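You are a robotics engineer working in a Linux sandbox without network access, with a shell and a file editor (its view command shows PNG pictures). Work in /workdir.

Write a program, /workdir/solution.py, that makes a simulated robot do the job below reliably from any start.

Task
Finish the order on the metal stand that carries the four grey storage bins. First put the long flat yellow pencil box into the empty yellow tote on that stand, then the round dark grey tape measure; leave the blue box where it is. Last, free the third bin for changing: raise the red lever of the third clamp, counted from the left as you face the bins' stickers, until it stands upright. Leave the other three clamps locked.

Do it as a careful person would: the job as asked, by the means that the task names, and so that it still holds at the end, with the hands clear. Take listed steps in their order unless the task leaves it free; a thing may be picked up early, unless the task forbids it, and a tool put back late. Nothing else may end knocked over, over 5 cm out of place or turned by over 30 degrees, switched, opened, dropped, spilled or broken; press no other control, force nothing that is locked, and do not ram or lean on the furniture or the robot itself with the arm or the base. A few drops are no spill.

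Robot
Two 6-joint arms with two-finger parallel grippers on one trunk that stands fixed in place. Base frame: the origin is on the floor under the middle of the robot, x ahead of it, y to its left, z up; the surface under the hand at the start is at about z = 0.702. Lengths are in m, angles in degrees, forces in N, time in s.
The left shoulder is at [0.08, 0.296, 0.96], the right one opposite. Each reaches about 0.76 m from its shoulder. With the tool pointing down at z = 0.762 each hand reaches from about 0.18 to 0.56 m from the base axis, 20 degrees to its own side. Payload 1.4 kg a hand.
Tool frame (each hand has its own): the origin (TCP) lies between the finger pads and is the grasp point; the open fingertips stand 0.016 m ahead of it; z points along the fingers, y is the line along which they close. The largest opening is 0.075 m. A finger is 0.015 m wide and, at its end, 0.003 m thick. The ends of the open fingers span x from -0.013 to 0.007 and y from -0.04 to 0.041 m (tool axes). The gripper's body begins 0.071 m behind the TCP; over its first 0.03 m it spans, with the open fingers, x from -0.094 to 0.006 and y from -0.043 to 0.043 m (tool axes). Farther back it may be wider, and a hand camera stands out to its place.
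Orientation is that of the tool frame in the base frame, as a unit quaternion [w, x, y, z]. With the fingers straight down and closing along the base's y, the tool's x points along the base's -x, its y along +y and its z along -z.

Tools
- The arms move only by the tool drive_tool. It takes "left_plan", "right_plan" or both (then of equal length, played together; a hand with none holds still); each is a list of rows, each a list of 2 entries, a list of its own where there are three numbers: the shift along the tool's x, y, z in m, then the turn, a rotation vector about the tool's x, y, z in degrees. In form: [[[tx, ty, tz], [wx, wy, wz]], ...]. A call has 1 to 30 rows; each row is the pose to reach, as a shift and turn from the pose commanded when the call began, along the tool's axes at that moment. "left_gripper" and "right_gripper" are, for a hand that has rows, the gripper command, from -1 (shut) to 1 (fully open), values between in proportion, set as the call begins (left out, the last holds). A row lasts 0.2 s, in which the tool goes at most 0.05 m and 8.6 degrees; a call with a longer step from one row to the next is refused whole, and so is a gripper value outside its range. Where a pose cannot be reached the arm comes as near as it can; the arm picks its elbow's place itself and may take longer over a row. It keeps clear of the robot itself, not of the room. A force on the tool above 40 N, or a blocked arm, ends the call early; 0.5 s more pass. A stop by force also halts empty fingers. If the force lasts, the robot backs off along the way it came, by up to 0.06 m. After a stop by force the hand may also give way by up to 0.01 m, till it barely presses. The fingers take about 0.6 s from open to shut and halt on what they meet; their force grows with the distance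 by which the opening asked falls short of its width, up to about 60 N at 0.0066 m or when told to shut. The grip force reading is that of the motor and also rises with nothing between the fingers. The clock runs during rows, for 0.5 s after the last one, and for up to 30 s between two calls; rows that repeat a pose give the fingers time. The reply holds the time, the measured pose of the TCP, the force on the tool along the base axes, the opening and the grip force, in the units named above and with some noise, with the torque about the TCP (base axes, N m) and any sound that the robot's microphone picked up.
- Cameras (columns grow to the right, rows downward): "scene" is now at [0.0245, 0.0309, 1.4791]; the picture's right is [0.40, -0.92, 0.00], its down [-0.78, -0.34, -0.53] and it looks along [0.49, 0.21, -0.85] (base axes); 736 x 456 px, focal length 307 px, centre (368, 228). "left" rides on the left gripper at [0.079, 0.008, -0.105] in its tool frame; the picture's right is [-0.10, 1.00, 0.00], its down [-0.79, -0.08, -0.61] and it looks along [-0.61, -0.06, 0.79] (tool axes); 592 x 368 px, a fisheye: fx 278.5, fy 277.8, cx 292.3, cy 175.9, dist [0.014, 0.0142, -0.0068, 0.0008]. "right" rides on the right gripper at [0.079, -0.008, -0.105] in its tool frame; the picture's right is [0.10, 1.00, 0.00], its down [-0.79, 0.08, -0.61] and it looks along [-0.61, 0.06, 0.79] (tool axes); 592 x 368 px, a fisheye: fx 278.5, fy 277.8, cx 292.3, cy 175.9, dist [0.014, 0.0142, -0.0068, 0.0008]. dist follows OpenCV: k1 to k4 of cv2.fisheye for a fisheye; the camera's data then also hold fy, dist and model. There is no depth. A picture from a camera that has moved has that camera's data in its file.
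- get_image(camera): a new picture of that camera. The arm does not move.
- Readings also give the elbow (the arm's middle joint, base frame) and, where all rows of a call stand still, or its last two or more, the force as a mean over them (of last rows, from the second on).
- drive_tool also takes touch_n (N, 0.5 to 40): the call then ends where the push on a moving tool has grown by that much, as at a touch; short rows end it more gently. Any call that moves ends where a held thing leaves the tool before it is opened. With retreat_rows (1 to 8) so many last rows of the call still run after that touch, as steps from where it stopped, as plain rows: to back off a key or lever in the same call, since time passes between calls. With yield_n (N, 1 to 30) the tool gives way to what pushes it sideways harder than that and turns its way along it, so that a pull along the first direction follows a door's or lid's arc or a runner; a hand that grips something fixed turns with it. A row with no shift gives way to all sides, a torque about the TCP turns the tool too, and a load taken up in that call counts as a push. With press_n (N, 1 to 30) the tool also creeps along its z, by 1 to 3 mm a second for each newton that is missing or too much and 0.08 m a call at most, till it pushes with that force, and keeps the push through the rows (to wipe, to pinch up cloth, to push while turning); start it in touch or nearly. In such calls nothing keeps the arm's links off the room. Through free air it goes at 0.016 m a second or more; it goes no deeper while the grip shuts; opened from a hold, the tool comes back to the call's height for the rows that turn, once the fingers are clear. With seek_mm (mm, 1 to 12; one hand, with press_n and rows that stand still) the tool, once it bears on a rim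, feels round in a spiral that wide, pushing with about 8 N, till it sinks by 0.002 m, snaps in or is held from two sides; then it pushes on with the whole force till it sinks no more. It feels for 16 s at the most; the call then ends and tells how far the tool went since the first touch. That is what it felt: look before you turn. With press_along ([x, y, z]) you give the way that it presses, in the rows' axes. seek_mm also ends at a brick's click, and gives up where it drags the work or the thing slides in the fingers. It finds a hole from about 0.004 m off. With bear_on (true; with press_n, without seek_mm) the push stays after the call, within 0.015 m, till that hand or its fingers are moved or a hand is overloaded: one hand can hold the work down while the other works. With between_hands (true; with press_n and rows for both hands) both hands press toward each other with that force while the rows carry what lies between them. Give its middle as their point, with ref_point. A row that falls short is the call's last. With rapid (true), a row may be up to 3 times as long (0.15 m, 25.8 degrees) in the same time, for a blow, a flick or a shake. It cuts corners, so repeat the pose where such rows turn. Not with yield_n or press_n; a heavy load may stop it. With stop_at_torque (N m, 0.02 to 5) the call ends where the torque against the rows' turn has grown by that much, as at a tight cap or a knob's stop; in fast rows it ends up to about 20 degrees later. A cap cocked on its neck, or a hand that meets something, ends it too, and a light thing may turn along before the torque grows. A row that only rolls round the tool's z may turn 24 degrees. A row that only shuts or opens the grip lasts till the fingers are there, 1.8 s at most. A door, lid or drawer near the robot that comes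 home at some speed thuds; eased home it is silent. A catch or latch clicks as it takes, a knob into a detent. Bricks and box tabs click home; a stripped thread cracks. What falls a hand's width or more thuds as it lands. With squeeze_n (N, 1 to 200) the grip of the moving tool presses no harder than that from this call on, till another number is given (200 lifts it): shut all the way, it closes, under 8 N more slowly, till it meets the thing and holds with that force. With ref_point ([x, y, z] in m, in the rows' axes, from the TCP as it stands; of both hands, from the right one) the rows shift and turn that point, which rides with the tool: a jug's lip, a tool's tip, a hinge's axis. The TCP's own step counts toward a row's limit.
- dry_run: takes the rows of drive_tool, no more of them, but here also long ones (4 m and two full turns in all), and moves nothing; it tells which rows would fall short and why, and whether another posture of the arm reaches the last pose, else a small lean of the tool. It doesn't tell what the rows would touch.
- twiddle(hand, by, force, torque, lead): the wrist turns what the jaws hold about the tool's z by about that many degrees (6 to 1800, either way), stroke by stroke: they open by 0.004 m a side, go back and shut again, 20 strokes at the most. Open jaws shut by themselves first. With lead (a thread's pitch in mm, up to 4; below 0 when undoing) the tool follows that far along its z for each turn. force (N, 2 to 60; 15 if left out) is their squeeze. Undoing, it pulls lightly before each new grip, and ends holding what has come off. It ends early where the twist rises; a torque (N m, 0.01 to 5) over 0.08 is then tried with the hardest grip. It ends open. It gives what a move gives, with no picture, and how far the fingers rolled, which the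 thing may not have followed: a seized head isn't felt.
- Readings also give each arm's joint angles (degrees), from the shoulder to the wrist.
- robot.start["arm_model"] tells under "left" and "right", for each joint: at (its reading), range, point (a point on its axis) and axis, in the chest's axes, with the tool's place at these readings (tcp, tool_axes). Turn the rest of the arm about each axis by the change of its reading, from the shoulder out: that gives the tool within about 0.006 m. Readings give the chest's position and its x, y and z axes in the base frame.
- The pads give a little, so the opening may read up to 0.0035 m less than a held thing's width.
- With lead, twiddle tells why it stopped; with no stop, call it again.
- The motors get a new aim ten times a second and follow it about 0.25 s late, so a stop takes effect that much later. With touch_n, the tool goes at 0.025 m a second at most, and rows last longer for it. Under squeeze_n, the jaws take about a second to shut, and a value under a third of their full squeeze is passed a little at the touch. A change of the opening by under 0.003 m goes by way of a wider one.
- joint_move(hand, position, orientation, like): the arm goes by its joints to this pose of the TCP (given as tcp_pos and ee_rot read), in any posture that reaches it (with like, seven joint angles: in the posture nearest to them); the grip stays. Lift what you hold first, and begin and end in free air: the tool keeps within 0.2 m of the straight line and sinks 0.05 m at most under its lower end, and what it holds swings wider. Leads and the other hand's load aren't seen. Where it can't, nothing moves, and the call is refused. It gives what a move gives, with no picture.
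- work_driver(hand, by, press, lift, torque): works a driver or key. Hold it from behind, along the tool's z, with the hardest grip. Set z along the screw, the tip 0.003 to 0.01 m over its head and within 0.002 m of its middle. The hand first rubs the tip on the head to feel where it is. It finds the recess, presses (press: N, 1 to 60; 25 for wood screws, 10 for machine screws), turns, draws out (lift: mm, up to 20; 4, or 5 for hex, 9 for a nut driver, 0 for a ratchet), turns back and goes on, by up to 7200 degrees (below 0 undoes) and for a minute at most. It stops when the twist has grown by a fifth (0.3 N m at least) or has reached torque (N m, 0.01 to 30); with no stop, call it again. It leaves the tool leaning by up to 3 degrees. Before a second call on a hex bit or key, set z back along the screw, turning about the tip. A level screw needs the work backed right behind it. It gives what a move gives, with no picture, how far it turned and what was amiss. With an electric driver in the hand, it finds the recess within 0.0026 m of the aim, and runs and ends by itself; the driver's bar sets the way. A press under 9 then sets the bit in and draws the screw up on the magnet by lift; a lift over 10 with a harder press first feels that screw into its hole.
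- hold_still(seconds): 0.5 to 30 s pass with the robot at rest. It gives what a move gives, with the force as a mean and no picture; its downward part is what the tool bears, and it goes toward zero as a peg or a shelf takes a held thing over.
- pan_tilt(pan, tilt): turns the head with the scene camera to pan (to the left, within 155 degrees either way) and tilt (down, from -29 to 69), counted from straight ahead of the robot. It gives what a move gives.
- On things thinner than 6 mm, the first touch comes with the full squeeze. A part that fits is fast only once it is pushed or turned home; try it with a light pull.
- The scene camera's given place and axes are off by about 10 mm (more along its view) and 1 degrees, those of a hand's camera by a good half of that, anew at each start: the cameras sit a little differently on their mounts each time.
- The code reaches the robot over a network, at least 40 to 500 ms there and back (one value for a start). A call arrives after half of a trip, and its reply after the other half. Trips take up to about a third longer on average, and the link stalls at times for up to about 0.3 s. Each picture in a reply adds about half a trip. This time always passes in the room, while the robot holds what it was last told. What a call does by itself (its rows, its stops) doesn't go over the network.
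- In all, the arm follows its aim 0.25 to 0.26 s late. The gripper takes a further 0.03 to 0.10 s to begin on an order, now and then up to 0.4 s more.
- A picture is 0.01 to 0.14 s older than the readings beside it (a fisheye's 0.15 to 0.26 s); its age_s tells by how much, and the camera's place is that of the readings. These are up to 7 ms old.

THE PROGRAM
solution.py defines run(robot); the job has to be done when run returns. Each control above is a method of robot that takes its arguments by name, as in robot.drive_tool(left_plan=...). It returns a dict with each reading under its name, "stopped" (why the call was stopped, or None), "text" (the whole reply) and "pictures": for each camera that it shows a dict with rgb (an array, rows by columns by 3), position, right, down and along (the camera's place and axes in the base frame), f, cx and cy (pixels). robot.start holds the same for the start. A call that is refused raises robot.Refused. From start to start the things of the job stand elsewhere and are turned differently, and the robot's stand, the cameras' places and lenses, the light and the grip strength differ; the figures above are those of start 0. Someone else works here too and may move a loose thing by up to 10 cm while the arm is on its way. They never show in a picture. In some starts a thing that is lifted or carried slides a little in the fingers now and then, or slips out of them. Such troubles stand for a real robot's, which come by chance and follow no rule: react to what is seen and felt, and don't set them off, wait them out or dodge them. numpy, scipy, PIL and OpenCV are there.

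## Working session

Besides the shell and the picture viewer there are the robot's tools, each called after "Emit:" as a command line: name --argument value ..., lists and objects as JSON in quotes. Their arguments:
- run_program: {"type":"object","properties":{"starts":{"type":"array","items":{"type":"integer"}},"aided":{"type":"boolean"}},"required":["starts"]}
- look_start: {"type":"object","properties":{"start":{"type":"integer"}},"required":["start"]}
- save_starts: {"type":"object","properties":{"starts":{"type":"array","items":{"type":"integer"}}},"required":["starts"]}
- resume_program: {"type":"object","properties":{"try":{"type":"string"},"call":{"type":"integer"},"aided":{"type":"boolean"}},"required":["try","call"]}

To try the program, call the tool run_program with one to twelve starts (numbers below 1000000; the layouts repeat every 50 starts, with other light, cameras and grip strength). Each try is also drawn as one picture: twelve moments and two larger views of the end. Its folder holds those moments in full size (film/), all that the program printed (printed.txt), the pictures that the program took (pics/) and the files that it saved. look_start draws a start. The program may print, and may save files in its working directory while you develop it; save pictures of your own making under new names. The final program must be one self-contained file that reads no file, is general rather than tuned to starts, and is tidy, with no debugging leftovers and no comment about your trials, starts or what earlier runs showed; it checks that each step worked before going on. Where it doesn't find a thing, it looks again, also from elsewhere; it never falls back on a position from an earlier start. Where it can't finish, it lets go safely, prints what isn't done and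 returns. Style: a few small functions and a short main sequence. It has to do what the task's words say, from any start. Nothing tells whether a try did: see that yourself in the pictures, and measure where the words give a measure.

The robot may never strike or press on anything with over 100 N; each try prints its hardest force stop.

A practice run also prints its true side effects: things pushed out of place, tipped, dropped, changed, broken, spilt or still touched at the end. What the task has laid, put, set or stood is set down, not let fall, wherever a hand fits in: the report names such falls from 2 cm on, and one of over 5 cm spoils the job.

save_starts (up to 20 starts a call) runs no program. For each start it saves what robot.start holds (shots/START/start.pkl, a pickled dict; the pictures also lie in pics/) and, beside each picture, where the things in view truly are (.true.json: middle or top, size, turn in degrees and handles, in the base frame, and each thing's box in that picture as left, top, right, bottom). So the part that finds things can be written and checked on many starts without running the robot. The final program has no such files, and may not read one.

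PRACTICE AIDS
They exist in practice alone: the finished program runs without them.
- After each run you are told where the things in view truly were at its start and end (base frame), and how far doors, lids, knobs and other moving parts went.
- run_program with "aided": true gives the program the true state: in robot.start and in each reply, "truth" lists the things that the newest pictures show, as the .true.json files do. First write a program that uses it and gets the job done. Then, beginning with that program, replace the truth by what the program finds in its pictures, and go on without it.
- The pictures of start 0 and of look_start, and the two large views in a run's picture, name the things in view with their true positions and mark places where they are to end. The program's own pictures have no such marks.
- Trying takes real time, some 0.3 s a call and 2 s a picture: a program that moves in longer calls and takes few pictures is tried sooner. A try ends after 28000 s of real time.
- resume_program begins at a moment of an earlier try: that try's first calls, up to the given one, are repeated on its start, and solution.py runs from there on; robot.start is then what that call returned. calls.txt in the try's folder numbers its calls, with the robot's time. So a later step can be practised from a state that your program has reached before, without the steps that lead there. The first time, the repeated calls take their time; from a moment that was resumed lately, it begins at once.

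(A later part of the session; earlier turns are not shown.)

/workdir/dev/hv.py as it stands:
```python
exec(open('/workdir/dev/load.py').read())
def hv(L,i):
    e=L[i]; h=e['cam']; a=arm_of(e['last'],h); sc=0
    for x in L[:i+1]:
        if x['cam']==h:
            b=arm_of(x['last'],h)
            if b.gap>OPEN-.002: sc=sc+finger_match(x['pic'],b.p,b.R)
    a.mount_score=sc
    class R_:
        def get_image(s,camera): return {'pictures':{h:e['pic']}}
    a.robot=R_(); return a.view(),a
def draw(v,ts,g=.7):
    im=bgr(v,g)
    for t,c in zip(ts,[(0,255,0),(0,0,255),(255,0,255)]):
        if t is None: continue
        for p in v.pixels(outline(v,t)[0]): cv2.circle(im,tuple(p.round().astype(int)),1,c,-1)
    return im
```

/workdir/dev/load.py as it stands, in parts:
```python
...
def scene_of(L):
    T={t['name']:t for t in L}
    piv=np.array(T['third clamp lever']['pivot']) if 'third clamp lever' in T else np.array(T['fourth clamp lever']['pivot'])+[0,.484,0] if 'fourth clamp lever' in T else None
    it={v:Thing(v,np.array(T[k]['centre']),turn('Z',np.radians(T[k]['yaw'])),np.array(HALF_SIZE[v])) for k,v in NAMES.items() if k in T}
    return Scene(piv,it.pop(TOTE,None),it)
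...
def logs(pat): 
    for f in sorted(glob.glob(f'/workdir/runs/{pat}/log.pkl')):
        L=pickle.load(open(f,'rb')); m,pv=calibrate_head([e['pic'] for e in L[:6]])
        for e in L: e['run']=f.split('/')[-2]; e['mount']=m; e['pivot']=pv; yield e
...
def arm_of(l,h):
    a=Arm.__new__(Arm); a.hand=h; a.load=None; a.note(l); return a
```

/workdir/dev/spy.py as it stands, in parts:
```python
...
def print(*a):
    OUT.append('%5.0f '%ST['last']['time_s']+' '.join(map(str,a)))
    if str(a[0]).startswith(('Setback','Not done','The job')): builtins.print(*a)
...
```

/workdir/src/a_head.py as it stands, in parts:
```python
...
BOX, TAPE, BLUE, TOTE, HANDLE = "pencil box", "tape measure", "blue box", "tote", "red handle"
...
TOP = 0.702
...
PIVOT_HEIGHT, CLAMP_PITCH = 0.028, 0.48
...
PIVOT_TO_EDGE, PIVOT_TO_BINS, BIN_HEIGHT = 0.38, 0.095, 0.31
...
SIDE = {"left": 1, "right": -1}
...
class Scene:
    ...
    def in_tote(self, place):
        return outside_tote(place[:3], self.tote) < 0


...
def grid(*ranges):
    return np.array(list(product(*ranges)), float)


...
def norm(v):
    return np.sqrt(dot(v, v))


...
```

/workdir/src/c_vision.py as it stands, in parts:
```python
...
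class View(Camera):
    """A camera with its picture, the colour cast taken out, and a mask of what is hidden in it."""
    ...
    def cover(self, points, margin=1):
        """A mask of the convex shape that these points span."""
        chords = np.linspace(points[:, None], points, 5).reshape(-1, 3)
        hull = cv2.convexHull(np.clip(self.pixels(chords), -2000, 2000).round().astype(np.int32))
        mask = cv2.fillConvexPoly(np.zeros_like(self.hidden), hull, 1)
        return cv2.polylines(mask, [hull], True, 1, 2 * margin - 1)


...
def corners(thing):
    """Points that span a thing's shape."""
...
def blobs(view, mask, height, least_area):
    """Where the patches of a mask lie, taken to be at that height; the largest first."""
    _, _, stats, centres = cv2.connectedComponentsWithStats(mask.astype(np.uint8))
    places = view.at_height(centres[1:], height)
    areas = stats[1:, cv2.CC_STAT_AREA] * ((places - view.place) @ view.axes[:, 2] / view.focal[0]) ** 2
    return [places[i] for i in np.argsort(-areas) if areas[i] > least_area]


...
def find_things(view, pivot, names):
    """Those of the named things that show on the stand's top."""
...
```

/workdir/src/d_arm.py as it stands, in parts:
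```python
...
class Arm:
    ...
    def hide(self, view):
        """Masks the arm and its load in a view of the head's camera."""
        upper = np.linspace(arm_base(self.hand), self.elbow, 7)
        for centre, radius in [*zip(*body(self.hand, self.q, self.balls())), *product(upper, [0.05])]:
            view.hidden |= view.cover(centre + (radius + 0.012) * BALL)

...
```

Emit:
run_program --starts '[81,84,88,124,131,134,102,103,104,106]' --aided true

```text
start 81: the program ran to its end; ended at 225 s after 152 calls; force stops 0; side effects: none; picture: runs/029_start81/film.png
truly, at the start (base frame, m): pencil box middle [0.437, -0.193, 0.714], turned -50.0 degrees; spare tote middle [0.522, 0.168, 0.822], turned -13.0 degrees; tape measure middle [0.601, -0.115, 0.735], turned 28.0 degrees; third clamp lever middle [0.69, -0.022, 0.743], turned to -0.0 degrees (shut 0.0, open 100.0); stationery box middle [0.52, -0.353, 0.724], turned -90.0 degrees; fourth clamp lever middle [0.69, -0.506, 0.743], turned to -0.0 degrees (shut 0.0, open 100.0)
truly, at the end (base frame, m): pencil box middle [0.523, 0.158, 0.718], turned -86.0 degrees; spare tote middle [0.522, 0.168, 0.822], turned -13.0 degrees; tape measure middle [0.463, 0.11, 0.739], turned -114.0 degrees; third clamp lever middle [0.773, -0.022, 0.787], turned to 99.2 degrees (shut 0.0, open 100.0)
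truly, parts that move: third clamp lever turns from 0 (shut) to 100 (open) degrees: -0 at the start, -0 to 99.2 on the way, 99.2 at the end; fourth clamp lever turns from 0 (shut) to 100 (open) degrees: -0 at the start, -0 to -0 on the way, -0 at the end; third clamp tip slides from 0 (shut) to 5 (open) mm: 2 at the start, -0 to 2.1 on the way, -0 at the end; third clamp plunger slides from -1 (shut) to 24 (open) mm: 0.4 at the start, 0.3 to 21.8 on the way, 21.8 at the end; fourth clamp plunger slides from -1 (shut) to 24 (open) mm: 0.4 at the start, 0.4 to 0.4 on the way, 0.4 at the end; fourth clamp tip slides from 0 (shut) to 5 (open) mm: 2 at the start, 2 to 2 on the way, 2 at the end
The job is done.

start 84: the program ran to its end; ended at 178 s after 110 calls; force stops 0; side effects: none; picture: runs/029_start84/film.png
truly, at the start (base frame, m): pencil box middle [0.423, -0.204, 0.714], turned -171.0 degrees; spare tote middle [0.581, 0.099, 0.822], turned 177.0 degrees; tape measure middle [0.379, -0.116, 0.735], turned 155.0 degrees; third clamp lever middle [0.64, -0.122, 0.743], turned to -0.0 degrees (shut 0.0, open 100.0); stationery box middle [0.47, -0.357, 0.724], turned -90.0 degrees; second clamp lever middle [0.64, 0.354, 0.743], turned to -0.0 degrees (shut 0.0, open 100.0); fourth clamp lever middle [0.64, -0.606, 0.743], turned to -0.0 degrees (shut 0.0, open 100.0); third clamp plunger middle [0.747, -0.122, 0.73], slid to 0.0004 (shut -0.001, open 0.024)
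truly, at the end (base frame, m): pencil box middle [0.578, 0.049, 0.718], turned 89.0 degrees; spare tote middle [0.581, 0.099, 0.822], turned 177.0 degrees; tape measure middle [0.572, 0.204, 0.739], turned -109.0 degrees; third clamp lever middle [0.723, -0.122, 0.787], turned to 99.3 degrees (shut 0.0, open 100.0)
truly, parts that move: third clamp lever turns from 0 (shut) to 100 (open) degrees: -0 at the start, -0 to 99.3 on the way, 99.3 at the end; second clamp lever turns from 0 (shut) to 100 (open) degrees: -0 at the start, -0 to -0 on the way, -0 at the end; fourth clamp lever turns from 0 (shut) to 100 (open) degrees: -0 at the start, -0 to -0 on the way, -0 at the end; third clamp plunger slides from -1 (shut) to 24 (open) mm: 0.4 at the start, 0.3 to 21.8 on the way, 21.8 at the end; third clamp tip slides from 0 (shut) to 5 (open) mm: 2 at the start, -0 to 2.1 on the way, -0 at the end
The job is done.

start 88: the program ran to its end; ended at 270 s after 183 calls; force stops 0; side effects: none; picture: runs/029_start88/film.png
truly, at the start (base frame, m): pencil box middle [0.573, -0.133, 0.714], turned 93.0 degrees; spare tote middle [0.52, 0.254, 0.822], turned -90.0 degrees; tape measure middle [0.529, 0.065, 0.735], turned -63.0 degrees; third clamp lever middle [0.64, -0.072, 0.743], turned to -0.0 degrees (shut 0.0, open 100.0); stationery box middle [0.47, -0.276, 0.724], turned -90.0 degrees; fourth clamp lever middle [0.64, -0.556, 0.743], turned to -0.0 degrees (shut 0.0, open 100.0); third clamp plunger middle [0.747, -0.072, 0.73], slid to 0.0004 (shut -0.001, open 0.024)
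truly, at the end (base frame, m): pencil box middle [0.539, 0.272, 0.718], turned -16.0 degrees; spare tote middle [0.52, 0.254, 0.822], turned -90.0 degrees; tape measure middle [0.445, 0.215, 0.739], turned 28.0 degrees; third clamp lever middle [0.723, -0.072, 0.787], turned to 99.2 degrees (shut 0.0, open 100.0)
truly, parts that move: third clamp lever turns from 0 (shut) to 100 (open) degrees: -0 at the start, -0 to 99.2 on the way, 99.2 at the end; fourth clamp lever turns from 0 (shut) to 100 (open) degrees: -0 at the start, -0 to -0 on the way, -0 at the end; third clamp plunger slides from -1 (shut) to 24 (open) mm: 0.4 at the start, 0.3 to 21.8 on the way, 21.8 at the end; third clamp tip slides from 0 (shut) to 5 (open) mm: 2 at the start, -0 to 2.1 on the way, -0 at the end; fourth clamp plunger slides from -1 (shut) to 24 (open) mm: 0.4 at the start, 0.4 to 0.4 on the way, 0.4 at the end; fourth clamp tip slides from 0 (shut) to 5 (open) mm: 2 at the start, 2 to 2 on the way, 2 at the end
The job is done.

start 124: the program ran to its end; ended at 180 s after 111 calls; force stops 0; side effects: none; picture: runs/029_start124/film.png
truly, at the start (base frame, m): pencil box middle [0.478, -0.353, 0.714], turned -8.0 degrees; spare tote middle [0.507, 0.064, 0.822], turned -20.0 degrees; tape measure middle [0.54, -0.22, 0.735], turned 152.0 degrees; stationery box middle [0.52, -0.468, 0.724], turned -90.0 degrees; fourth clamp lever middle [0.69, -0.556, 0.743], turned to -0.0 degrees (shut 0.0, open 100.0); second clamp lever middle [0.69, 0.404, 0.743], turned to -0.0 degrees (shut 0.0, open 100.0)
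truly, at the end (base frame, m): pencil box middle [0.509, 0.075, 0.718], turned 55.0 degrees; spare tote middle [0.507, 0.064, 0.822], turned -20.0 degrees; tape measure middle [0.497, -0.053, 0.75], turned -49.0 degrees; third clamp lever middle [0.773, -0.072, 0.787], turned to 99.2 degrees (shut 0.0, open 100.0)
truly, parts that move: fourth clamp lever turns from 0 (shut) to 100 (open) degrees: -0 at the start, -0 to -0 on the way, -0 at the end; second clamp lever turns from 0 (shut) to 100 (open) degrees: -0 at the start, -0 to -0 on the way, -0 at the end; fourth clamp plunger slides from -1 (shut) to 24 (open) mm: 0.4 at the start, 0.4 to 0.4 on the way, 0.4 at the end; fourth clamp tip slides from 0 (shut) to 5 (open) mm: 2 at the start, 2 to 2 on the way, 2 at the end; third clamp lever turns from 0 (shut) to 100 (open) degrees: -0 at the start, -0 to 99.2 on the way, 99.2 at the end; third clamp plunger slides from -1 (shut) to 24 (open) mm: 0.4 at the start, 0.4 to 21.8 on the way, 21.8 at the end; third clamp tip slides from 0 (shut) to 5 (open) mm: 2 at the start, -0 to 2 on the way, -0 at the end; second clamp plunger slides from -1 (shut) to 24 (open) mm: 0.4 at the start, 0.4 to 0.4 on the way, 0.4 at the end
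The job is done.

start 131: the program ran to its end; ended at 223 s after 158 calls; force stops 0; side effects: none; picture: runs/029_start131/film.png
truly, at the start (base frame, m): pencil box middle [0.437, -0.193, 0.714], turned -50.0 degrees; spare tote middle [0.522, 0.168, 0.822], turned -13.0 degrees; tape measure middle [0.601, -0.115, 0.735], turned 28.0 degrees; third clamp lever middle [0.69, -0.022, 0.743], turned to -0.0 degrees (shut 0.0, open 100.0); stationery box middle [0.52, -0.353, 0.724], turned -90.0 degrees; fourth clamp lever middle [0.69, -0.506, 0.743], turned to -0.0 degrees (shut 0.0, open 100.0)
truly, at the end (base frame, m): pencil box middle [0.526, 0.158, 0.718], turned -85.0 degrees; spare tote middle [0.522, 0.168, 0.822], turned -13.0 degrees; tape measure middle [0.458, 0.105, 0.739], turned -115.0 degrees; third clamp lever middle [0.773, -0.022, 0.787], turned to 99.3 degrees (shut 0.0, open 100.0)
truly, parts that move: third clamp lever turns from 0 (shut) to 100 (open) degrees: -0 at the start, -0 to 99.3 on the way, 99.3 at the end; fourth clamp lever turns from 0 (shut) to 100 (open) degrees: -0 at the start, -0 to -0 on the way, -0 at the end; third clamp tip slides from 0 (shut) to 5 (open) mm: 2 at the start, -0 to 2.1 on the way, -0 at the end; third clamp plunger slides from -1 (shut) to 24 (open) mm: 0.4 at the start, 0.3 to 21.8 on the way, 21.8 at the end; second clamp tip slides from 0 (shut) to 5 (open) mm: 2 at the start, 2 to 2 on the way, 2 at the end; fourth clamp plunger slides from -1 (shut) to 24 (open) mm: 0.4 at the start, 0.4 to 0.4 on the way, 0.4 at the end; fourth clamp tip slides from 0 (shut) to 5 (open) mm: 2 at the start, 2 to 2 on the way, 2 at the end
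The job is done.

start 134: the program ran to its end; ended at 241 s after 136 calls; force stops 0; side effects: none; picture: runs/029_start134/film.png
truly, at the start (base frame, m): pencil box middle [0.423, -0.204, 0.714], turned -171.0 degrees; spare tote middle [0.581, 0.099, 0.822], turned 177.0 degrees; tape measure middle [0.379, -0.116, 0.735], turned 155.0 degrees; third clamp lever middle [0.64, -0.122, 0.743], turned to -0.0 degrees (shut 0.0, open 100.0); stationery box middle [0.47, -0.357, 0.724], turned -90.0 degrees; second clamp lever middle [0.64, 0.354, 0.743], turned to -0.0 degrees (shut 0.0, open 100.0); fourth clamp lever middle [0.64, -0.606, 0.743], turned to -0.0 degrees (shut 0.0, open 100.0); third clamp plunger middle [0.747, -0.122, 0.73], slid to 0.0004 (shut -0.001, open 0.024)
truly, at the end (base frame, m): pencil box middle [0.556, 0.081, 0.718], turned 104.0 degrees; spare tote middle [0.581, 0.099, 0.822], turned 177.0 degrees; tape measure middle [0.61, 0.175, 0.739], turned -119.0 degrees; third clamp lever middle [0.723, -0.122, 0.788], turned to 99.1 degrees (shut 0.0, open 100.0)
truly, parts that move: third clamp lever turns from 0 (shut) to 100 (open) degrees: -0 at the start, -0 to 99.1 on the way, 99.1 at the end; second clamp lever turns from 0 (shut) to 100 (open) degrees: -0 at the start, -0 to -0 on the way, -0 at the end; fourth clamp lever turns from 0 (shut) to 100 (open) degrees: -0 at the start, -0 to -0 on the way, -0 at the end; third clamp plunger slides from -1 (shut) to 24 (open) mm: 0.4 at the start, 0.4 to 21.7 on the way, 21.7 at the end; second clamp plunger slides from -1 (shut) to 24 (open) mm: 0.4 at the start, 0.4 to 0.4 on the way, 0.4 at the end; third clamp tip slides from 0 (shut) to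 5 (open) mm: 2 at the start, 0 to 2.1 on the way, -0 at the end
Setback: the pencil box slipped out of the fingers
The job is done.

start 102: the program ran to its end; ended at 438 s after 277 calls; force stops 0; side effects: none; picture: runs/029_start102/film.png
truly, at the start (base frame, m): pencil box middle [0.615, -0.345, 0.714], turned 162.0 degrees; spare tote middle [0.536, 0.115, 0.822], turned 37.0 degrees; tape measure middle [0.495, -0.181, 0.735], turned 75.0 degrees; third clamp lever middle [0.69, -0.122, 0.743], turned to -0.0 degrees (shut 0.0, open 100.0); stationery box middle [0.52, -0.494, 0.724], turned -90.0 degrees; second clamp lever middle [0.69, 0.354, 0.743], turned to -0.0 degrees (shut 0.0, open 100.0); fourth clamp lever middle [0.69, -0.606, 0.743], turned to -0.0 degrees (shut 0.0, open 100.0)
truly, at the end (base frame, m): pencil box middle [0.54, 0.09, 0.718], turned 138.0 degrees; spare tote middle [0.536, 0.115, 0.822], turned 37.0 degrees; tape measure middle [0.529, 0.203, 0.739], turned 93.0 degrees; third clamp lever middle [0.773, -0.122, 0.787], turned to 99.2 degrees (shut 0.0, open 100.0)
truly, parts that move: third clamp lever turns from 0 (shut) to 100 (open) degrees: -0 at the start, -0 to 99.2 on the way, 99.2 at the end; second clamp lever turns from 0 (shut) to 100 (open) degrees: -0 at the start, -0 to -0 on the way, -0 at the end; fourth clamp lever turns from 0 (shut) to 100 (open) degrees: -0 at the start, -0 to -0 on the way, -0 at the end; third clamp plunger slides from -1 (shut) to 24 (open) mm: 0.4 at the start, 0.3 to 21.7 on the way, 21.7 at the end; third clamp tip slides from 0 (shut) to 5 (open) mm: 2 at the start, -0 to 2.1 on the way, -0 at the end; second clamp plunger slides from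 -1 (shut) to 24 (open) mm: 0.4 at the start, 0.4 to 0.4 on the way, 0.4 at the end; second clamp tip slides from 0 (shut) to 5 (open) mm: 2 at the start, 2 to 2 on the way, 2 at the end; fourth clamp plunger slides from -1 (shut) to 24 (open) mm: 0.4 at the start, 0.4 to 0.4 on the way, 0.4 at the end
Setback: something is in the way of the pencil box
The job is done.

start 103: the program ran to its end; ended at 226 s after 118 calls; force stops 0; side effects: none; picture: runs/029_start103/film.png
truly, at the start (base frame, m): pencil box middle [0.431, -0.2, 0.714], turned -5.0 degrees; spare tote middle [0.522, 0.158, 0.822], turned 5.0 degrees; tape measure middle [0.304, -0.044, 0.735], turned -144.0 degrees; third clamp lever middle [0.59, -0.072, 0.743], turned to -0.0 degrees (shut 0.0, open 100.0); stationery box middle [0.453, -0.37, 0.724], turned -90.0 degrees; second clamp lever middle [0.59, 0.404, 0.743], turned to -0.0 degrees (shut 0.0, open 100.0); second clamp plunger middle [0.697, 0.404, 0.73], slid to 0.0004 (shut -0.001, open 0.024); fourth clamp lever middle [0.59, -0.556, 0.743], turned to -0.0 degrees (shut 0.0, open 100.0); second clamp tip middle [0.741, 0.404, 0.73], slid to 0.002 (shut 0.0, open 0.005); third clamp plunger middle [0.697, -0.072, 0.73], slid to 0.0004 (shut -0.001, open 0.024); fourth clamp plunger middle [0.697, -0.556, 0.73], slid to 0.0004 (shut -0.001, open 0.024); third clamp tip middle [0.741, -0.072, 0.73], slid to 0.002 (shut 0.0, open 0.005)
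truly, at the end (base frame, m): pencil box middle [0.5, 0.139, 0.718], turned -69.0 degrees; spare tote middle [0.522, 0.158, 0.822], turned 5.0 degrees; tape measure middle [0.542, 0.235, 0.739], turned -115.0 degrees; third clamp lever middle [0.673, -0.072, 0.788], turned to 99.1 degrees (shut 0.0, open 100.0)
truly, parts that move: third clamp lever turns from 0 (shut) to 100 (open) degrees: -0 at the start, -0 to 99.1 on the way, 99.1 at the end; second clamp lever turns from 0 (shut) to 100 (open) degrees: -0 at the start, -0 to -0 on the way, -0 at the end; second clamp plunger slides from -1 (shut) to 24 (open) mm: 0.4 at the start, 0.4 to 0.4 on the way, 0.4 at the end; fourth clamp lever turns from 0 (shut) to 100 (open) degrees: -0 at the start, -0 to -0 on the way, -0 at the end; second clamp tip slides from 0 (shut) to 5 (open) mm: 2 at the start, 2 to 2 on the way, 2 at the end; third clamp plunger slides from -1 (shut) to 24 (open) mm: 0.4 at the start, 0.3 to 21.7 on the way, 21.7 at the end; fourth clamp plunger slides from -1 (shut) to 24 (open) mm: 0.4 at the start, 0.4 to 0.4 on the way, 0.4 at the end; third clamp tip slides from 0 (shut) to 5 (open) mm: 2 at the start, -0 to 2.1 on the way, -0 at the end
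The job is done.

start 104: the program ran to its end; ended at 172 s after 109 calls; force stops 0; side effects: none; picture: runs/029_start104/film.png
truly, at the start (base frame, m): pencil box middle [0.529, -0.245, 0.714], turned -174.0 degrees; spare tote middle [0.523, 0.088, 0.822], turned 85.0 degrees; tape measure middle [0.484, -0.12, 0.735], turned -159.0 degrees; third clamp lever middle [0.69, -0.072, 0.743], turned to -0.0 degrees (shut 0.0, open 100.0); stationery box middle [0.52, -0.418, 0.724], turned -90.0 degrees; second clamp lever middle [0.69, 0.404, 0.743], turned to -0.0 degrees (shut 0.0, open 100.0); fourth clamp lever middle [0.69, -0.556, 0.743], turned to -0.0 degrees (shut 0.0, open 100.0); second clamp plunger middle [0.797, 0.404, 0.73], slid to 0.0004 (shut -0.001, open 0.024)
truly, at the end (base frame, m): pencil box middle [0.49, 0.092, 0.718], turned -156.0 degrees; spare tote middle [0.523, 0.088, 0.822], turned 85.0 degrees; tape measure middle [0.422, 0.064, 0.764], turned 56.0 degrees; third clamp lever middle [0.773, -0.072, 0.788], turned to 99.1 degrees (shut 0.0, open 100.0)
truly, parts that move: third clamp lever turns from 0 (shut) to 100 (open) degrees: -0 at the start, -0 to 99.1 on the way, 99.1 at the end; second clamp lever turns from 0 (shut) to 100 (open) degrees: -0 at the start, -0 to -0 on the way, -0 at the end; fourth clamp lever turns from 0 (shut) to 100 (open) degrees: -0 at the start, -0 to -0 on the way, -0 at the end; second clamp plunger slides from -1 (shut) to 24 (open) mm: 0.4 at the start, 0.4 to 0.4 on the way, 0.4 at the end; third clamp plunger slides from -1 (shut) to 24 (open) mm: 0.4 at the start, 0.4 to 21.7 on the way, 21.7 at the end; third clamp tip slides from 0 (shut) to 5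 (open) mm: 2 at the start, -0 to 2 on the way, -0 at the end; fourth clamp plunger slides from -1 (shut) to 24 (open) mm: 0.4 at the start, 0.4 to 0.4 on the way, 0.4 at the end; fourth clamp tip slides from 0 (shut) to 5 (open) mm: 2 at the start, 2 to 2 on the way, 2 at the end
The job is done.

start 106: the program ran to its end; ended at 281 s after 185 calls; force stops 1, the hardest at 40 N; side effects: none; picture: runs/029_start106/film.png
truly, at the start (base frame, m): pencil box middle [0.585, -0.074, 0.714], turned -67.0 degrees; spare tote middle [0.51, 0.178, 0.822], turned 93.0 degrees; tape measure middle [0.354, -0.011, 0.735], turned -44.0 degrees; third clamp lever middle [0.64, -0.022, 0.743], turned to -0.0 degrees (shut 0.0, open 100.0); stationery box middle [0.47, -0.286, 0.724], turned -90.0 degrees; second clamp lever middle [0.64, 0.454, 0.743], turned to -0.0 degrees (shut 0.0, open 100.0); fourth clamp lever middle [0.64, -0.506, 0.743], turned to -0.0 degrees (shut 0.0, open 100.0)
truly, at the end (base frame, m): pencil box middle [0.519, 0.191, 0.718], turned 168.0 degrees; spare tote middle [0.51, 0.178, 0.822], turned 93.0 degrees; tape measure middle [0.463, 0.132, 0.739], turned 3.0 degrees; third clamp lever middle [0.723, -0.022, 0.787], turned to 99.2 degrees (shut 0.0, open 100.0)
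truly, parts that move: third clamp lever turns from 0 (shut) to 100 (open) degrees: -0 at the start, -0 to 99.2 on the way, 99.2 at the end; second clamp lever turns from 0 (shut) to 100 (open) degrees: -0 at the start, -0 to -0 on the way, -0 at the end; fourth clamp lever turns from 0 (shut) to 100 (open) degrees: -0 at the start, -0 to -0 on the way, -0 at the end; third clamp plunger slides from -1 (shut) to 24 (open) mm: 0.4 at the start, 0.4 to 21.7 on the way, 21.7 at the end; third clamp tip slides from 0 (shut) to 5 (open) mm: 2 at the start, -0 to 2 on the way, -0 at the end; fourth clamp plunger slides from -1 (shut) to 24 (open) mm: 0.4 at the start, 0.4 to 0.4 on the way, 0.4 at the end; second clamp plunger slides from -1 (shut) to 24 (open) mm: 0.4 at the start, 0.4 to 0.4 on the way, 0.4 at the end; second clamp tip slides from 0 (shut) to 5 (open) mm: 2 at the start, 2 to 2 on the way, 2 at the end
Setback: the pencil box slipped out of the fingers
Setback: stopped in row 1 (right hand): the force on the tool passed its limit at 40 N (the readings are from after the stop); the commanded pose is now the measured one
The job is done.
```

Emit:
resume_program --try "025_start84" --call 156 --aided true

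```text
start 84: the program ran to its end; ended at 513 s after 162 calls; force stops 0; side effects: none; picture: runs/030_start84/film.png
truly, at the start (base frame, m): pencil box middle [0.423, -0.204, 0.714], turned -171.0 degrees; spare tote middle [0.581, 0.099, 0.822], turned 177.0 degrees; tape measure middle [0.379, -0.116, 0.735], turned 155.0 degrees; third clamp lever middle [0.64, -0.122, 0.743], turned to -0.0 degrees (shut 0.0, open 100.0); stationery box middle [0.47, -0.357, 0.724], turned -90.0 degrees; second clamp lever middle [0.64, 0.354, 0.743], turned to -0.0 degrees (shut 0.0, open 100.0); fourth clamp lever middle [0.64, -0.606, 0.743], turned to -0.0 degrees (shut 0.0, open 100.0); third clamp plunger middle [0.747, -0.122, 0.73], slid to 0.0004 (shut -0.001, open 0.024)
truly, at the end (base frame, m): pencil box middle [0.572, 0.084, 0.718], turned 119.0 degrees; spare tote middle [0.581, 0.099, 0.822], turned 177.0 degrees; tape measure middle [0.544, -0.001, 0.739], turned -91.0 degrees; third clamp lever middle [0.723, -0.122, 0.787], turned to 99.3 degrees (shut 0.0, open 100.0)
truly, parts that move: third clamp lever turns from 0 (shut) to 100 (open) degrees: -0 at the start, -0 to 99.3 on the way, 99.3 at the end; second clamp lever turns from 0 (shut) to 100 (open) degrees: -0 at the start, -0 to -0 on the way, -0 at the end; fourth clamp lever turns from 0 (shut) to 100 (open) degrees: -0 at the start, -0 to -0 on the way, -0 at the end; third clamp plunger slides from -1 (shut) to 24 (open) mm: 0.4 at the start, 0.3 to 21.8 on the way, 21.8 at the end; second clamp tip slides from 0 (shut) to 5 (open) mm: 2 at the start, 2 to 2 on the way, 2 at the end; fourth clamp plunger slides from -1 (shut) to 24 (open) mm: 0.4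 at the start, 0.4 to 0.4 on the way, 0.4 at the end; fourth clamp tip slides from 0 (shut) to 5 (open) mm: 2 at the start, 2 to 2 on the way, 2 at the end; third clamp tip slides from 0 (shut) to 5 (open) mm: 2 at the start, -0 to 2.1 on the way, -0 at the end
Setback: the tape measure does not lie as it was seen
Setback: the tape measure does not lie as it was seen
Setback: the tape measure does not lie as it was seen
The job is done.
```

```bash
cd /workdir && cat src/[a-e]_*.py > solution.py; grep -H "heave\|PUSH\|force" runs/029*/out.txt runs/030*/out.txt | cut -c6-150
```

```text
029_start102/out.txt:  104    force [-2.4 -5.8 24.1] ['settle', 'd', 'drive', 'play']
029_start102/out.txt:  105    force [-2.9 -6.5 24.2] ['settle', 'd', 'drive', 'play']
029_start102/out.txt:  106    force [-5.5 -6.9 24. ] ['settle', 'd', 'drive', 'play']
029_start102/out.txt:  425   heave [-63.  13.  57.]
029_start103/out.txt:  211   heave [-67.   9.  54.]
029_start104/out.txt:  159   heave [-73.  10.  47.]
029_start106/out.txt:   76    ! ['stopped in row 1 (right hand): the force on the tool passed its limit at 40 N (the readings are from after the 
029_start106/out.txt:   79 Setback: stopped in row 1 (right hand): the force on the tool passed its limit at 40 N (the readings are from after th
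029_start106/out.txt:  267   heave [-78.  12.  61.]
029_start124/out.txt:  167   heave [-71.   7.  75.]
029_start131/out.txt:  210   heave [-69.   3.  90.]
029_start134/out.txt:  227   heave [-69.  10.  61.]
029_start81/out.txt:  211   heave [-65.   5.  93.]
029_start84/out.txt:  166   heave [-65.  11.  61.]
029_start88/out.txt:  258   heave [-66.  17. 105.]
030_start84/out.txt:  347 PUSH right [ 0.409 -0.402  0.735] [ 0.386 -0.365  0.725] [ 0.425 -0.446  0.725] [ 0.342  0.    -0.94 ] 0.1s
030_start84/out.txt:  500   heave [-77.   6.  30.]
```

```bash
cd /workdir && grep -v anchor runs/029_start102/out.txt | awk '$1>60 && $1<125' | cut -c1-140; echo; grep -v anchor runs/029_start106/out.txt | awk '$1>50 && $1<110' | cut -c1-140; echo; grep -v anchor runs/029_start124/out.txt | sed -n '/MOVE tape/,/gap 0.000/p' | cut -c1-140 | head -14; cat > /tmp/a.py <<'E'
exec(open('/workdir/dev/load.py').read())
for i,e in enumerate(logs('029_start106')):
    l=e['last']
    if e['cam']=='right' and l['time_s']<110: print(i,l['time_s'],l['right_tcp_pos'],l['right_joint angles'],l['right_ft_force'])
E
python3 /tmp/a.py
```

```text
   74   #10 l tote 0.49 d[10.  3.  0.] 2 true [0.536, 0.115, 0.822] 37.0 0
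   74 MOVE pencil box right cost 7.1 shift 0.0 lean 21 bank 0 from [ 0.613 -0.344] to [ 0.461 -0.185  0.702]  1s
   82   #11 r penc 0.69 d[-6.  4. -4.] 1 true [0.615, -0.345, 0.714] 162.0 0
   85      settle pick -1/6 1/-1
   85   #12 r penc 0.74 d[-2.  3. -6.] 1 true [0.615, -0.345, 0.714] 162.0 0
   89      settle pick -1/-5 2/0 0/-2 0/-7
   92      settle pick 0/10 0/3 0/3
   94   gap 0.0583 z 0.717 lag [ 5. -1. 11.]
   97      load [ 0.  0. -2.] tilt 3
  104    force [-2.4 -5.8 24.1] ['settle', 'd', 'drive', 'play']
  105    force [-2.9 -6.5 24.2] ['settle', 'd', 'drive', 'play']
  106    force [-5.5 -6.9 24. ] ['settle', 'd', 'drive', 'play']
  106      settle set_down -10/37 -10/37 -10/37 -10/37
  117      load [-1. -2. -2.] tilt 1
  122      settle set_down 0/0

   51 Setback: the pencil box slipped out of the fingers
   58 MOVE pencil box right cost 6.7 shift 0.0 lean 7 bank 8 from [ 0.57  -0.079] to [ 0.469 -0.085  0.702]  2s
   68   #10 r penc 0.76 d[-2. 13.  2.] 4 true [0.571, -0.078, 0.714] -63.0 0
   71      settle pick -0/-2
   71   #11 r penc 0.81 d[-1. 11.  0.] 4 true [0.571, -0.078, 0.714] -63.0 0
   74      settle pick -0/-2 -2/-6 4/7 -4/-3
   76    ! ['stopped in row 1 (right hand): the force on the tool passed its limit at 40 N (the readings are from after the stop); the comma
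   76      settle pick 4/9
   79 Setback: stopped in row 1 (right hand): the force on the tool passed its limit at 40 N (the readings are from after the stop); the com
   87 MOVE pencil box right cost 7.3 shift -0.02 lean 14 bank -8 from [ 0.571 -0.078] to [ 0.469 -0.085  0.702]  2s
   97   #13 r penc 0.97 d[ 6. 14.  3.] 4 true [0.572, -0.077, 0.714] -63.0 0
  100      settle pick 1/-2
  100   #14 r penc 0.92 d[ 4. 14. -3.] 4 true [0.572, -0.077, 0.714] -63.0 0
  104      settle pick -1/5 0/-2 -0/-3 3/-7
  107      settle pick -3/12 -4/6 -7/9 -3/5
  109   gap 0.0601 z 0.724 lag [11.  4. 24.]

   87 MOVE tape measure right cost 5.6 shift 0.0 lean -7 bank 9 from [ 0.537 -0.219] to [ 0.485 -0.037  0.707] TOTE 0s
   95   #16 r tape 0.84 d[ 8.  3. -5.] 1 true [0.54, -0.22, 0.735] 152.0 1
   98      settle pick 1/-1
   98   #17 r tape 0.93 d[ 8.  5. -1.] 1 true [0.54, -0.22, 0.735] 152.0 1
  102      settle pick -2/-9 1/1 -1/-3 1/8
  105      settle pick 2/6 -1/-3
  108   gap 0.0326 z 0.734 lag [ 1. -0.  3.]
  111      load [ 4. -2. -6.] tilt 3
  118      load [ 7.  6. -3.] tilt 15
  123      settle set_down -0/2
  130   #20 r tape 0.62 d[-4. 12. -1.] 1 true [0.497, -0.053, 0.75] -49.0 26
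  149   gap 0.0 z 1.045 lag [ 1. -1. -2.]
  156   #25 r red  0.96 at [ 0.669 -0.073  0.761] -0 up 0.18
  156   HANDLE [-7. -1.  3.] 8 true -0.0
7 34.5 [0.5832, -0.0774, 0.7946] [18.4, 73.8, 0.0, 30.7, 64.8, 89.2, 85.0] [-11.2, -3.6, 1.3]
8 37.1 [0.5851, -0.0621, 0.767] [19.8, 77.2, 0.0, 30.3, 60.5, 89.1, 83.8] [0.9, -0.1, -0.5]
10 68.1 [0.5695, -0.0801, 0.7939] [20.6, 70.8, 0.0, 35.6, 64.6, 95.8, 83.2] [-10.8, -4.8, -0.2]
11 70.6 [0.5679, -0.0672, 0.763] [21.9, 76.0, 0.0, 32.1, 63.2, 95.7, 81.2] [-12.0, -5.0, 1.2]
13 97.4 [0.5811, -0.0996, 0.7928] [21.1, 73.4, 0.0, 30.0, 69.8, 75.6, -95.7] [0.3, 0.2, -0.1]
14 100.0 [0.5857, -0.0813, 0.7625] [22.5, 76.3, 0.0, 31.4, 64.2, 75.0, -98.7] [7.0, 2.8, -0.4]
```

```bash
cd /workdir && grep -v "anchor\|settle" runs/029_start102/out.txt | grep "tape" | cut -c1-110 | head -24; cat > /tmp/b.py <<'E'
exec(open('/workdir/dev/hv.py').read())
_f=fit
def fit(v,c,*a):
    t=_f(v,c,*a)
    if t.name in (TAPE,BLUE): print('   fit',t.name,t.p,round(t.share,2))
    return t
_r=rough_places
def rough_places(*a):
    r=_r(*a); print('rough',a[1],r); return r
e=list(logs('029_start102'))[6]; S=scene_of(e['T'].values()); v=View(e['pic'],e['mount'])
for h in SIDE: arm_of(e['last'],h).hide(v)
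f=find_things(v,e['pivot'],[TOTE,BLUE,BOX,TAPE])
cv2.imwrite('/workdir/dev/z.png',cv2.resize(draw(v,[f.get(BLUE),f.get(TAPE)],1)[190:350,380:660],None,fx=2,fy=2))
E
python3 /tmp/b.py
```

```text
   42   #8 l tape 0.00 NONE
  138 MOVE tape measure right cost 0.7 shift 0.0 lean 14 bank 0 from [ 0.494 -0.178] to [ 0.441 -0.594  0.702]
  148   #18 r tape 0.55 d[-5.  2. -9.] 5 true [0.497, -0.181, 0.735] 74.0 1
  154   #19 r tape 0.59 d[-4. -3. -6.] 1 true [0.497, -0.181, 0.735] 74.0 1
  182   #21 r tape 0.85 d[-1.  7.  0.] 0 true [0.443, -0.602, 0.735] -100.0 1
  296 MOVE tape measure right cost 5.8 shift 0.0 lean 28 bank 0 from [ 0.439 -0.597] to [ 0.441 -0.11   0.702]
  302   #37 r tape 0.54 d[ -2.  -9. -17.] -6 true [0.443, -0.602, 0.735] -100.0 1
  306   #38 r tape 0.74 d[-2. -3. -3.] -1 true [0.443, -0.602, 0.735] -100.0 1
  336   #40 r tape 0.66 d[-0.  1. -4.] 2 true [0.437, -0.11, 0.735] 19.0 1
  345 MOVE tape measure left cost 1.1 shift 0.0 lean -21 bank 0 from [ 0.434 -0.107] to [0.525 0.203 0.707] TO
  357   #43 l tape 0.83 d[-1. -4.  6.] 5 true [0.437, -0.11, 0.735] 19.0 1
  360   #44 l tape 0.83 d[-3. -4.  3.] 3 true [0.437, -0.11, 0.735] 19.0 1
  393   #47 l tape 0.79 d[-1.  3.  1.] 3 true [0.529, 0.203, 0.739] 93.0 1
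rough tote [array([0.517, 0.126, 0.822])]
rough blue box [array([ 0.518, -0.494,  0.724])]
   fit blue box [ 0.519 -0.492  0.725] 0.9
   fit blue box [ 0.519 -0.492  0.725] 0.9
   fit blue box [ 0.519 -0.492  0.725] 0.9
   fit blue box [ 0.519 -0.492  0.725] 0.9
rough pencil box [array([ 0.607, -0.342,  0.715])]
rough tape measure []
```

View /workdir/dev/z.png

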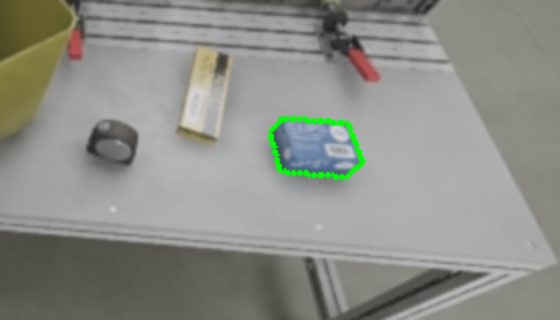

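```bash
cd /workdir && cat > /tmp/b.py <<'E'
exec(open('/workdir/dev/hv.py').read())
from multiprocessing import Pool
def one(d):
    out=[]; seen=set()
    for i,e in enumerate(logs(d)):
        if e['cam']!='scene' or not e['tag'].startswith('survey '): continue
        S=scene_of(e['T'].values()); t=S.items.get(TAPE)
        if not t or S.in_tote(t.p) or t.p[2]>.76 or tuple(t.p) in seen: continue
        seen.add(tuple(t.p)); v=View(e['pic'],e['mount']); pivot=e['pivot']
        for h in SIDE: arm_of(e['last'],h).hide(v)
        region = v.cover(pivot + grid((0.01 - PIVOT_TO_EDGE, 0), (-0.65, 0.8), (-PIVOT_HEIGHT, 0.02)))
        for clamp in pivot + np.outer(range(-1, 3), CLAMP_PITCH * Y):
            region &= 1 - v.cover(clamp + grid((-0.045, 0.1), (-0.022, 0.022), (-PIVOT_HEIGHT, 0.02)))
        for o in (S.tote,S.items[BLUE],S.items[BOX]): region&=1-v.cover(corners(o),2)
        size = int(v.focal[0] * 0.02 / (v.place[2] - TOP)) | 1
        cue = cv2.morphologyEx(v.cue(TAPE), cv2.MORPH_TOPHAT, np.ones((5 * size, 5 * size))); region&=v.hidden==0
        op=lambda m,k:cv2.morphologyEx(m.astype(np.uint8), cv2.MORPH_OPEN, np.ones((k,k)))
        bl=cv2.blur(cue*region,(2*size+1,)*2)
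        V={'now':op(region&(cue>.5),size-2),'.35':op(region&(cue>.35),size-2),'.25':op(region&(cue>.25),size-2),'.35/3':op(region&(cue>.35),3),'b.3':bl>.3,'b.25':bl>.25}
        r={}
        for k,m in V.items():
            m=cv2.morphologyEx(m.astype(np.uint8), cv2.MORPH_CLOSE, np.ones((size, size)))
            P=[p for p in blobs(v,m,TOP+.0335,.5*.035*.016) if norm(p-v.place)<1.7*(v.place[2]-TOP)]
            ds=[norm((p-t.p)[:2]) for p in P]; r[k]=(int(np.argmin(ds)) if ds and min(ds)<.035 else 9,len(P),min(ds+[.1]),m[v.cover(corners(t))>0].mean())
        out.append((d,i,r))
    return out
ds=[f.split('/')[-2] for f in sorted(glob.glob('/workdir/runs/0[123]*/log.pkl'))]
with Pool(2) as p: R=sum(p.map(one,ds,1),[])
print(len(R))
for k in R[0][2]:
    a=np.array([r[2][k] for r in R]); print(k,'rank',np.bincount(a[:,0].astype(int)),'n',np.bincount(a[:,1].astype(int)),'err',np.percentile(a[:,2],[50,100]),'fill',np.sort(a[:,3])[:4])
E
OMP_NUM_THREADS=1 OPENBLAS_NUM_THREADS=1 python3 /tmp/b.py
```

```text
multiprocessing.pool.RemoteTraceback: 
"""
Traceback (most recent call last):
  File "/tmp/b.py", line 14, in one
    for o in (S.tote,S.items[BLUE],S.items[BOX]): region&=1-v.cover(corners(o),2)
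                     ~~~~~~~^^^^^^
KeyError: 'blue box'
"""

The above exception was the direct cause of the following exception:

Traceback (most recent call last):
  File "/tmp/b.py", line 28, in <module>
    with Pool(2) as p: R=sum(p.map(one,ds,1),[])
                             ~~~~~^^^^^^^^^^
KeyError: 'blue box'
```

```bash
cd /workdir && cat /tmp/b.py && grep -n "def rough_places" -A45 src/c_vision.py
```

```text
exec(open('/workdir/dev/hv.py').read())
from multiprocessing import Pool
def one(d):
    out=[]; seen=set()
    for i,e in enumerate(logs(d)):
        if e['cam']!='scene' or not e['tag'].startswith('survey '): continue
        S=scene_of(e['T'].values()); t=S.items.get(TAPE)
        if not t or S.in_tote(t.p) or t.p[2]>.76 or tuple(t.p) in seen: continue
        seen.add(tuple(t.p)); v=View(e['pic'],e['mount']); pivot=e['pivot']
        for h in SIDE: arm_of(e['last'],h).hide(v)
        region = v.cover(pivot + grid((0.01 - PIVOT_TO_EDGE, 0), (-0.65, 0.8), (-PIVOT_HEIGHT, 0.02)))
        for clamp in pivot + np.outer(range(-1, 3), CLAMP_PITCH * Y):
            region &= 1 - v.cover(clamp + grid((-0.045, 0.1), (-0.022, 0.022), (-PIVOT_HEIGHT, 0.02)))
        for o in (S.tote,S.items[BLUE],S.items[BOX]): region&=1-v.cover(corners(o),2)
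        size = int(v.focal[0] * 0.02 / (v.place[2] - TOP)) | 1
        cue = cv2.morphologyEx(v.cue(TAPE), cv2.MORPH_TOPHAT, np.ones((5 * size, 5 * size))); region&=v.hidden==0
        op=lambda m,k:cv2.morphologyEx(m.astype(np.uint8), cv2.MORPH_OPEN, np.ones((k,k)))
        bl=cv2.blur(cue*region,(2*size+1,)*2)
        V={'now':op(region&(cue>.5),size-2),'.35':op(region&(cue>.35),size-2),'.25':op(region&(cue>.25),size-2),'.35/3':op(region&(cue>.35),3),'b.3':bl>.3,'b.25':bl>.25}
        r={}
        for k,m in V.items():
            m=cv2.morphologyEx(m.astype(np.uint8), cv2.MORPH_CLOSE, np.ones((size, size)))
            P=[p for p in blobs(v,m,TOP+.0335,.5*.035*.016) if norm(p-v.place)<1.7*(v.place[2]-TOP)]
            ds=[norm((p-t.p)[:2]) for p in P]; r[k]=(int(np.argmin(ds)) if ds and min(ds)<.035 else 9,len(P),min(ds+[.1]),m[v.cover(corners(t))>0].mean())
        out.append((d,i,r))
    return out
ds=[f.split('/')[-2] for f in sorted(glob.glob('/workdir/runs/0[123]*/log.pkl'))]
with Pool(2) as p: R=sum(p.map(one,ds,1),[])
print(len(R))
for k in R[0][2]:
    a=np.array([r[2][k] for r in R]); print(k,'rank',np.bincount(a[:,0].astype(int)),'n',np.bincount(a[:,1].astype(int)),'err',np.percentile(a[:,2],[50,100]),'fill',np.sort(a[:,3])[:4])
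237:def rough_places(view, name, region):
238-    """Where patches with the named thing's colour lie in this region, if seen steeply enough."""
239-    cue, half = view.cue(name), HALF_SIZE[name]
240-    size = int(view.focal[0] * 0.02 / (view.place[2] - TOP)) | 1
241-    if name in (BOX, TAPE):
242-        cue = cv2.morphologyEx(cue, cv2.MORPH_TOPHAT, np.ones((5 * size, 5 * size)))
243-    mask = region & (view.hidden == 0) & (cue > (0.3 if name == BOX else 0.5))
244-    if name == TAPE:
245-        mask = cv2.morphologyEx(mask, cv2.MORPH_OPEN, np.ones((size - 2, size - 2)))
246-    mask = cv2.morphologyEx(mask, cv2.MORPH_CLOSE, np.ones((size, size)))
247-    places = blobs(view, mask, TOP + half[2], 0.5 * half[0] * half[1])
248-    return [place for place in places if norm(place - view.place) < 1.7 * (view.place[2] - TOP)]
249-
250-
251-def ways_to_lie(name, places, yaw=0.0):
252-    """Guesses at these places: upright or tipped on its side, and turned any way from this yaw."""
253-    long, wide, high = HALF_SIZE[name]
254-    ways = [((long, wide, high), twist) for twist in range(-90, 90, 9)]
255-    if name in (BOX, TAPE):
256-        ways += [((long, high, wide), twist * (2 if name == TAPE else 1)) for twist in range(-90, 90, 9)]
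257-    return [Thing(name, np.r_[place[:2], TOP + half[2]], turn("Z", yaw + np.radians(twist)), np.array(half))
258-            for place, (half, twist) in product(places, ways)]
259-
260-
261-def find_things(view, pivot, names):
262-    """Those of the named things that show on the stand's top."""
263-    region = view.cover(pivot + grid((0.01 - PIVOT_TO_EDGE, 0), (-0.65, 0.8), (-PIVOT_HEIGHT, 0.02)))
264-    for clamp in pivot + np.outer(range(-1, 3), CLAMP_PITCH * Y):
265-        region &= 1 - view.cover(clamp + grid((-0.045, 0.1), (-0.022, 0.022), (-PIVOT_HEIGHT, 0.02)))
266-    things = {}
267-    for name in names:
268-        places = rough_places(view, name, region)[:1 if name == TOTE else 3]
269-        thing = locate(view, ways_to_lie(name, places), 0.6 * max(HALF_SIZE[name]) + 0.01, ON_STAND)
270-        if thing:
271-            things[name] = thing
272-            region &= 1 - view.cover(corners(thing), 2)
273-        if thing and name == TOTE:
274-            view.hidden |= view.cover(corners(thing), 3)
275-    return things
276-
277-
278-def find_in_tote(view, scene, names):
279-    """Those of the named things that a view from above shows on the tote's floor."""
280-    places = scene.tote.p + grid((-0.035, 0.035), (-0.08, 0, 0.08), [0]) @ scene.tote.R.T
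281-    cues = {BOX: 1.5 * np.log(view.rgb[..., 0] + 5), TAPE: view.cue(TAPE)}
282-    things = [locate(view, ways_to_lie(name, places), 0.05, BY_HAND, cues[name]) for name in names]
```

```bash
cd /workdir && wc -l src/*.py && cat dev/hv.py && ls && ls dev
```

```text
  251 src/a_head.py
  323 src/b_plan.py
  283 src/c_vision.py
  142 src/d_arm.py
  261 src/e_job.py
 1260 total
exec(open('/workdir/dev/load.py').read())
def hv(L,i):
    e=L[i]; h=e['cam']; a=arm_of(e['last'],h); sc=0
    for x in L[:i+1]:
        if x['cam']==h:
            b=arm_of(x['last'],h)
            if b.gap>OPEN-.002: sc=sc+finger_match(x['pic'],b.p,b.R)
    a.mount_score=sc
    class R_:
        def get_image(s,camera): return {'pictures':{h:e['pic']}}
    a.robot=R_(); return a.view(),a
def draw(v,ts,g=.7):
    im=bgr(v,g)
    for t,c in zip(ts,[(0,255,0),(0,0,255),(255,0,255)]):
        if t is None: continue
        for p in v.pixels(outline(v,t)[0]): cv2.circle(im,tuple(p.round().astype(int)),1,c,-1)
    return im
dev
pics
runs
shots
solution.py
src
start0
aided_job.py
e1.py
e2.py
e3.py
ed.py
exp_base.py
extra.py
feas.py
feas2.py
feas3.py
hv.py
kin.py
load.py
m1.png
m2.png
m3.png
mont.py
mounts.pkl
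moved.py
park_job.py
regress.py
show.py
solution_018.py
spy.py
stress.py
summ.py
t1.py
t10.py
t11.py
t12.py
t13.py
t14.py
t15.py
t16.py
t17.py
t2.py
t3.py
t4.py
t5.py
t6.py
t7.py
t8.py
t9.py
top.py
z.png
```

```bash
cd /workdir && sed -i 's/for o in (S.tote,S.items\[BLUE\],S.items\[BOX\])/for o in [S.tote]+[S.items[n] for n in (BLUE,BOX) if n in S.items]/' /tmp/b.py && time python /tmp/b.py
```

```text
134
now rank [124   2   0   0   0   0   0   0   0   8] n [  2 117  15] err [0.023 0.1  ] fill [0.    0.049 0.134 0.15 ]
.35 rank [120   8   0   0   0   0   0   0   0   6] n [ 0 53 54 20  7] err [0.013 0.1  ] fill [0.    0.221 0.327 0.343]
.25 rank [91 37  0  0  0  0  0  0  0  6] n [ 0  4 53 31 37  7  2] err [0.015 0.1  ] fill [0.    0.399 0.427 0.494]
.35/3 rank [108  24   0   0   0   0   0   0   0   2] n [ 0  4 55 25 32 10  3  2  2  0  0  1] err [0.011 0.1  ] fill [0.    0.492 0.505 0.516]
b.3 rank [130   0   0   0   0   0   0   0   0   4] n [ 0 83 46  5] err [0.019 0.1  ] fill [0.    0.521 0.541 0.574]
b.25 rank [126   4   0   0   0   0   0   0   0   4] n [ 0 32 67 29  5  1] err [0.017 0.1  ] fill [0.    0.583 0.653 0.659]
real	0m32.743s
user	0m39.901s
sys	0m3.182s
```

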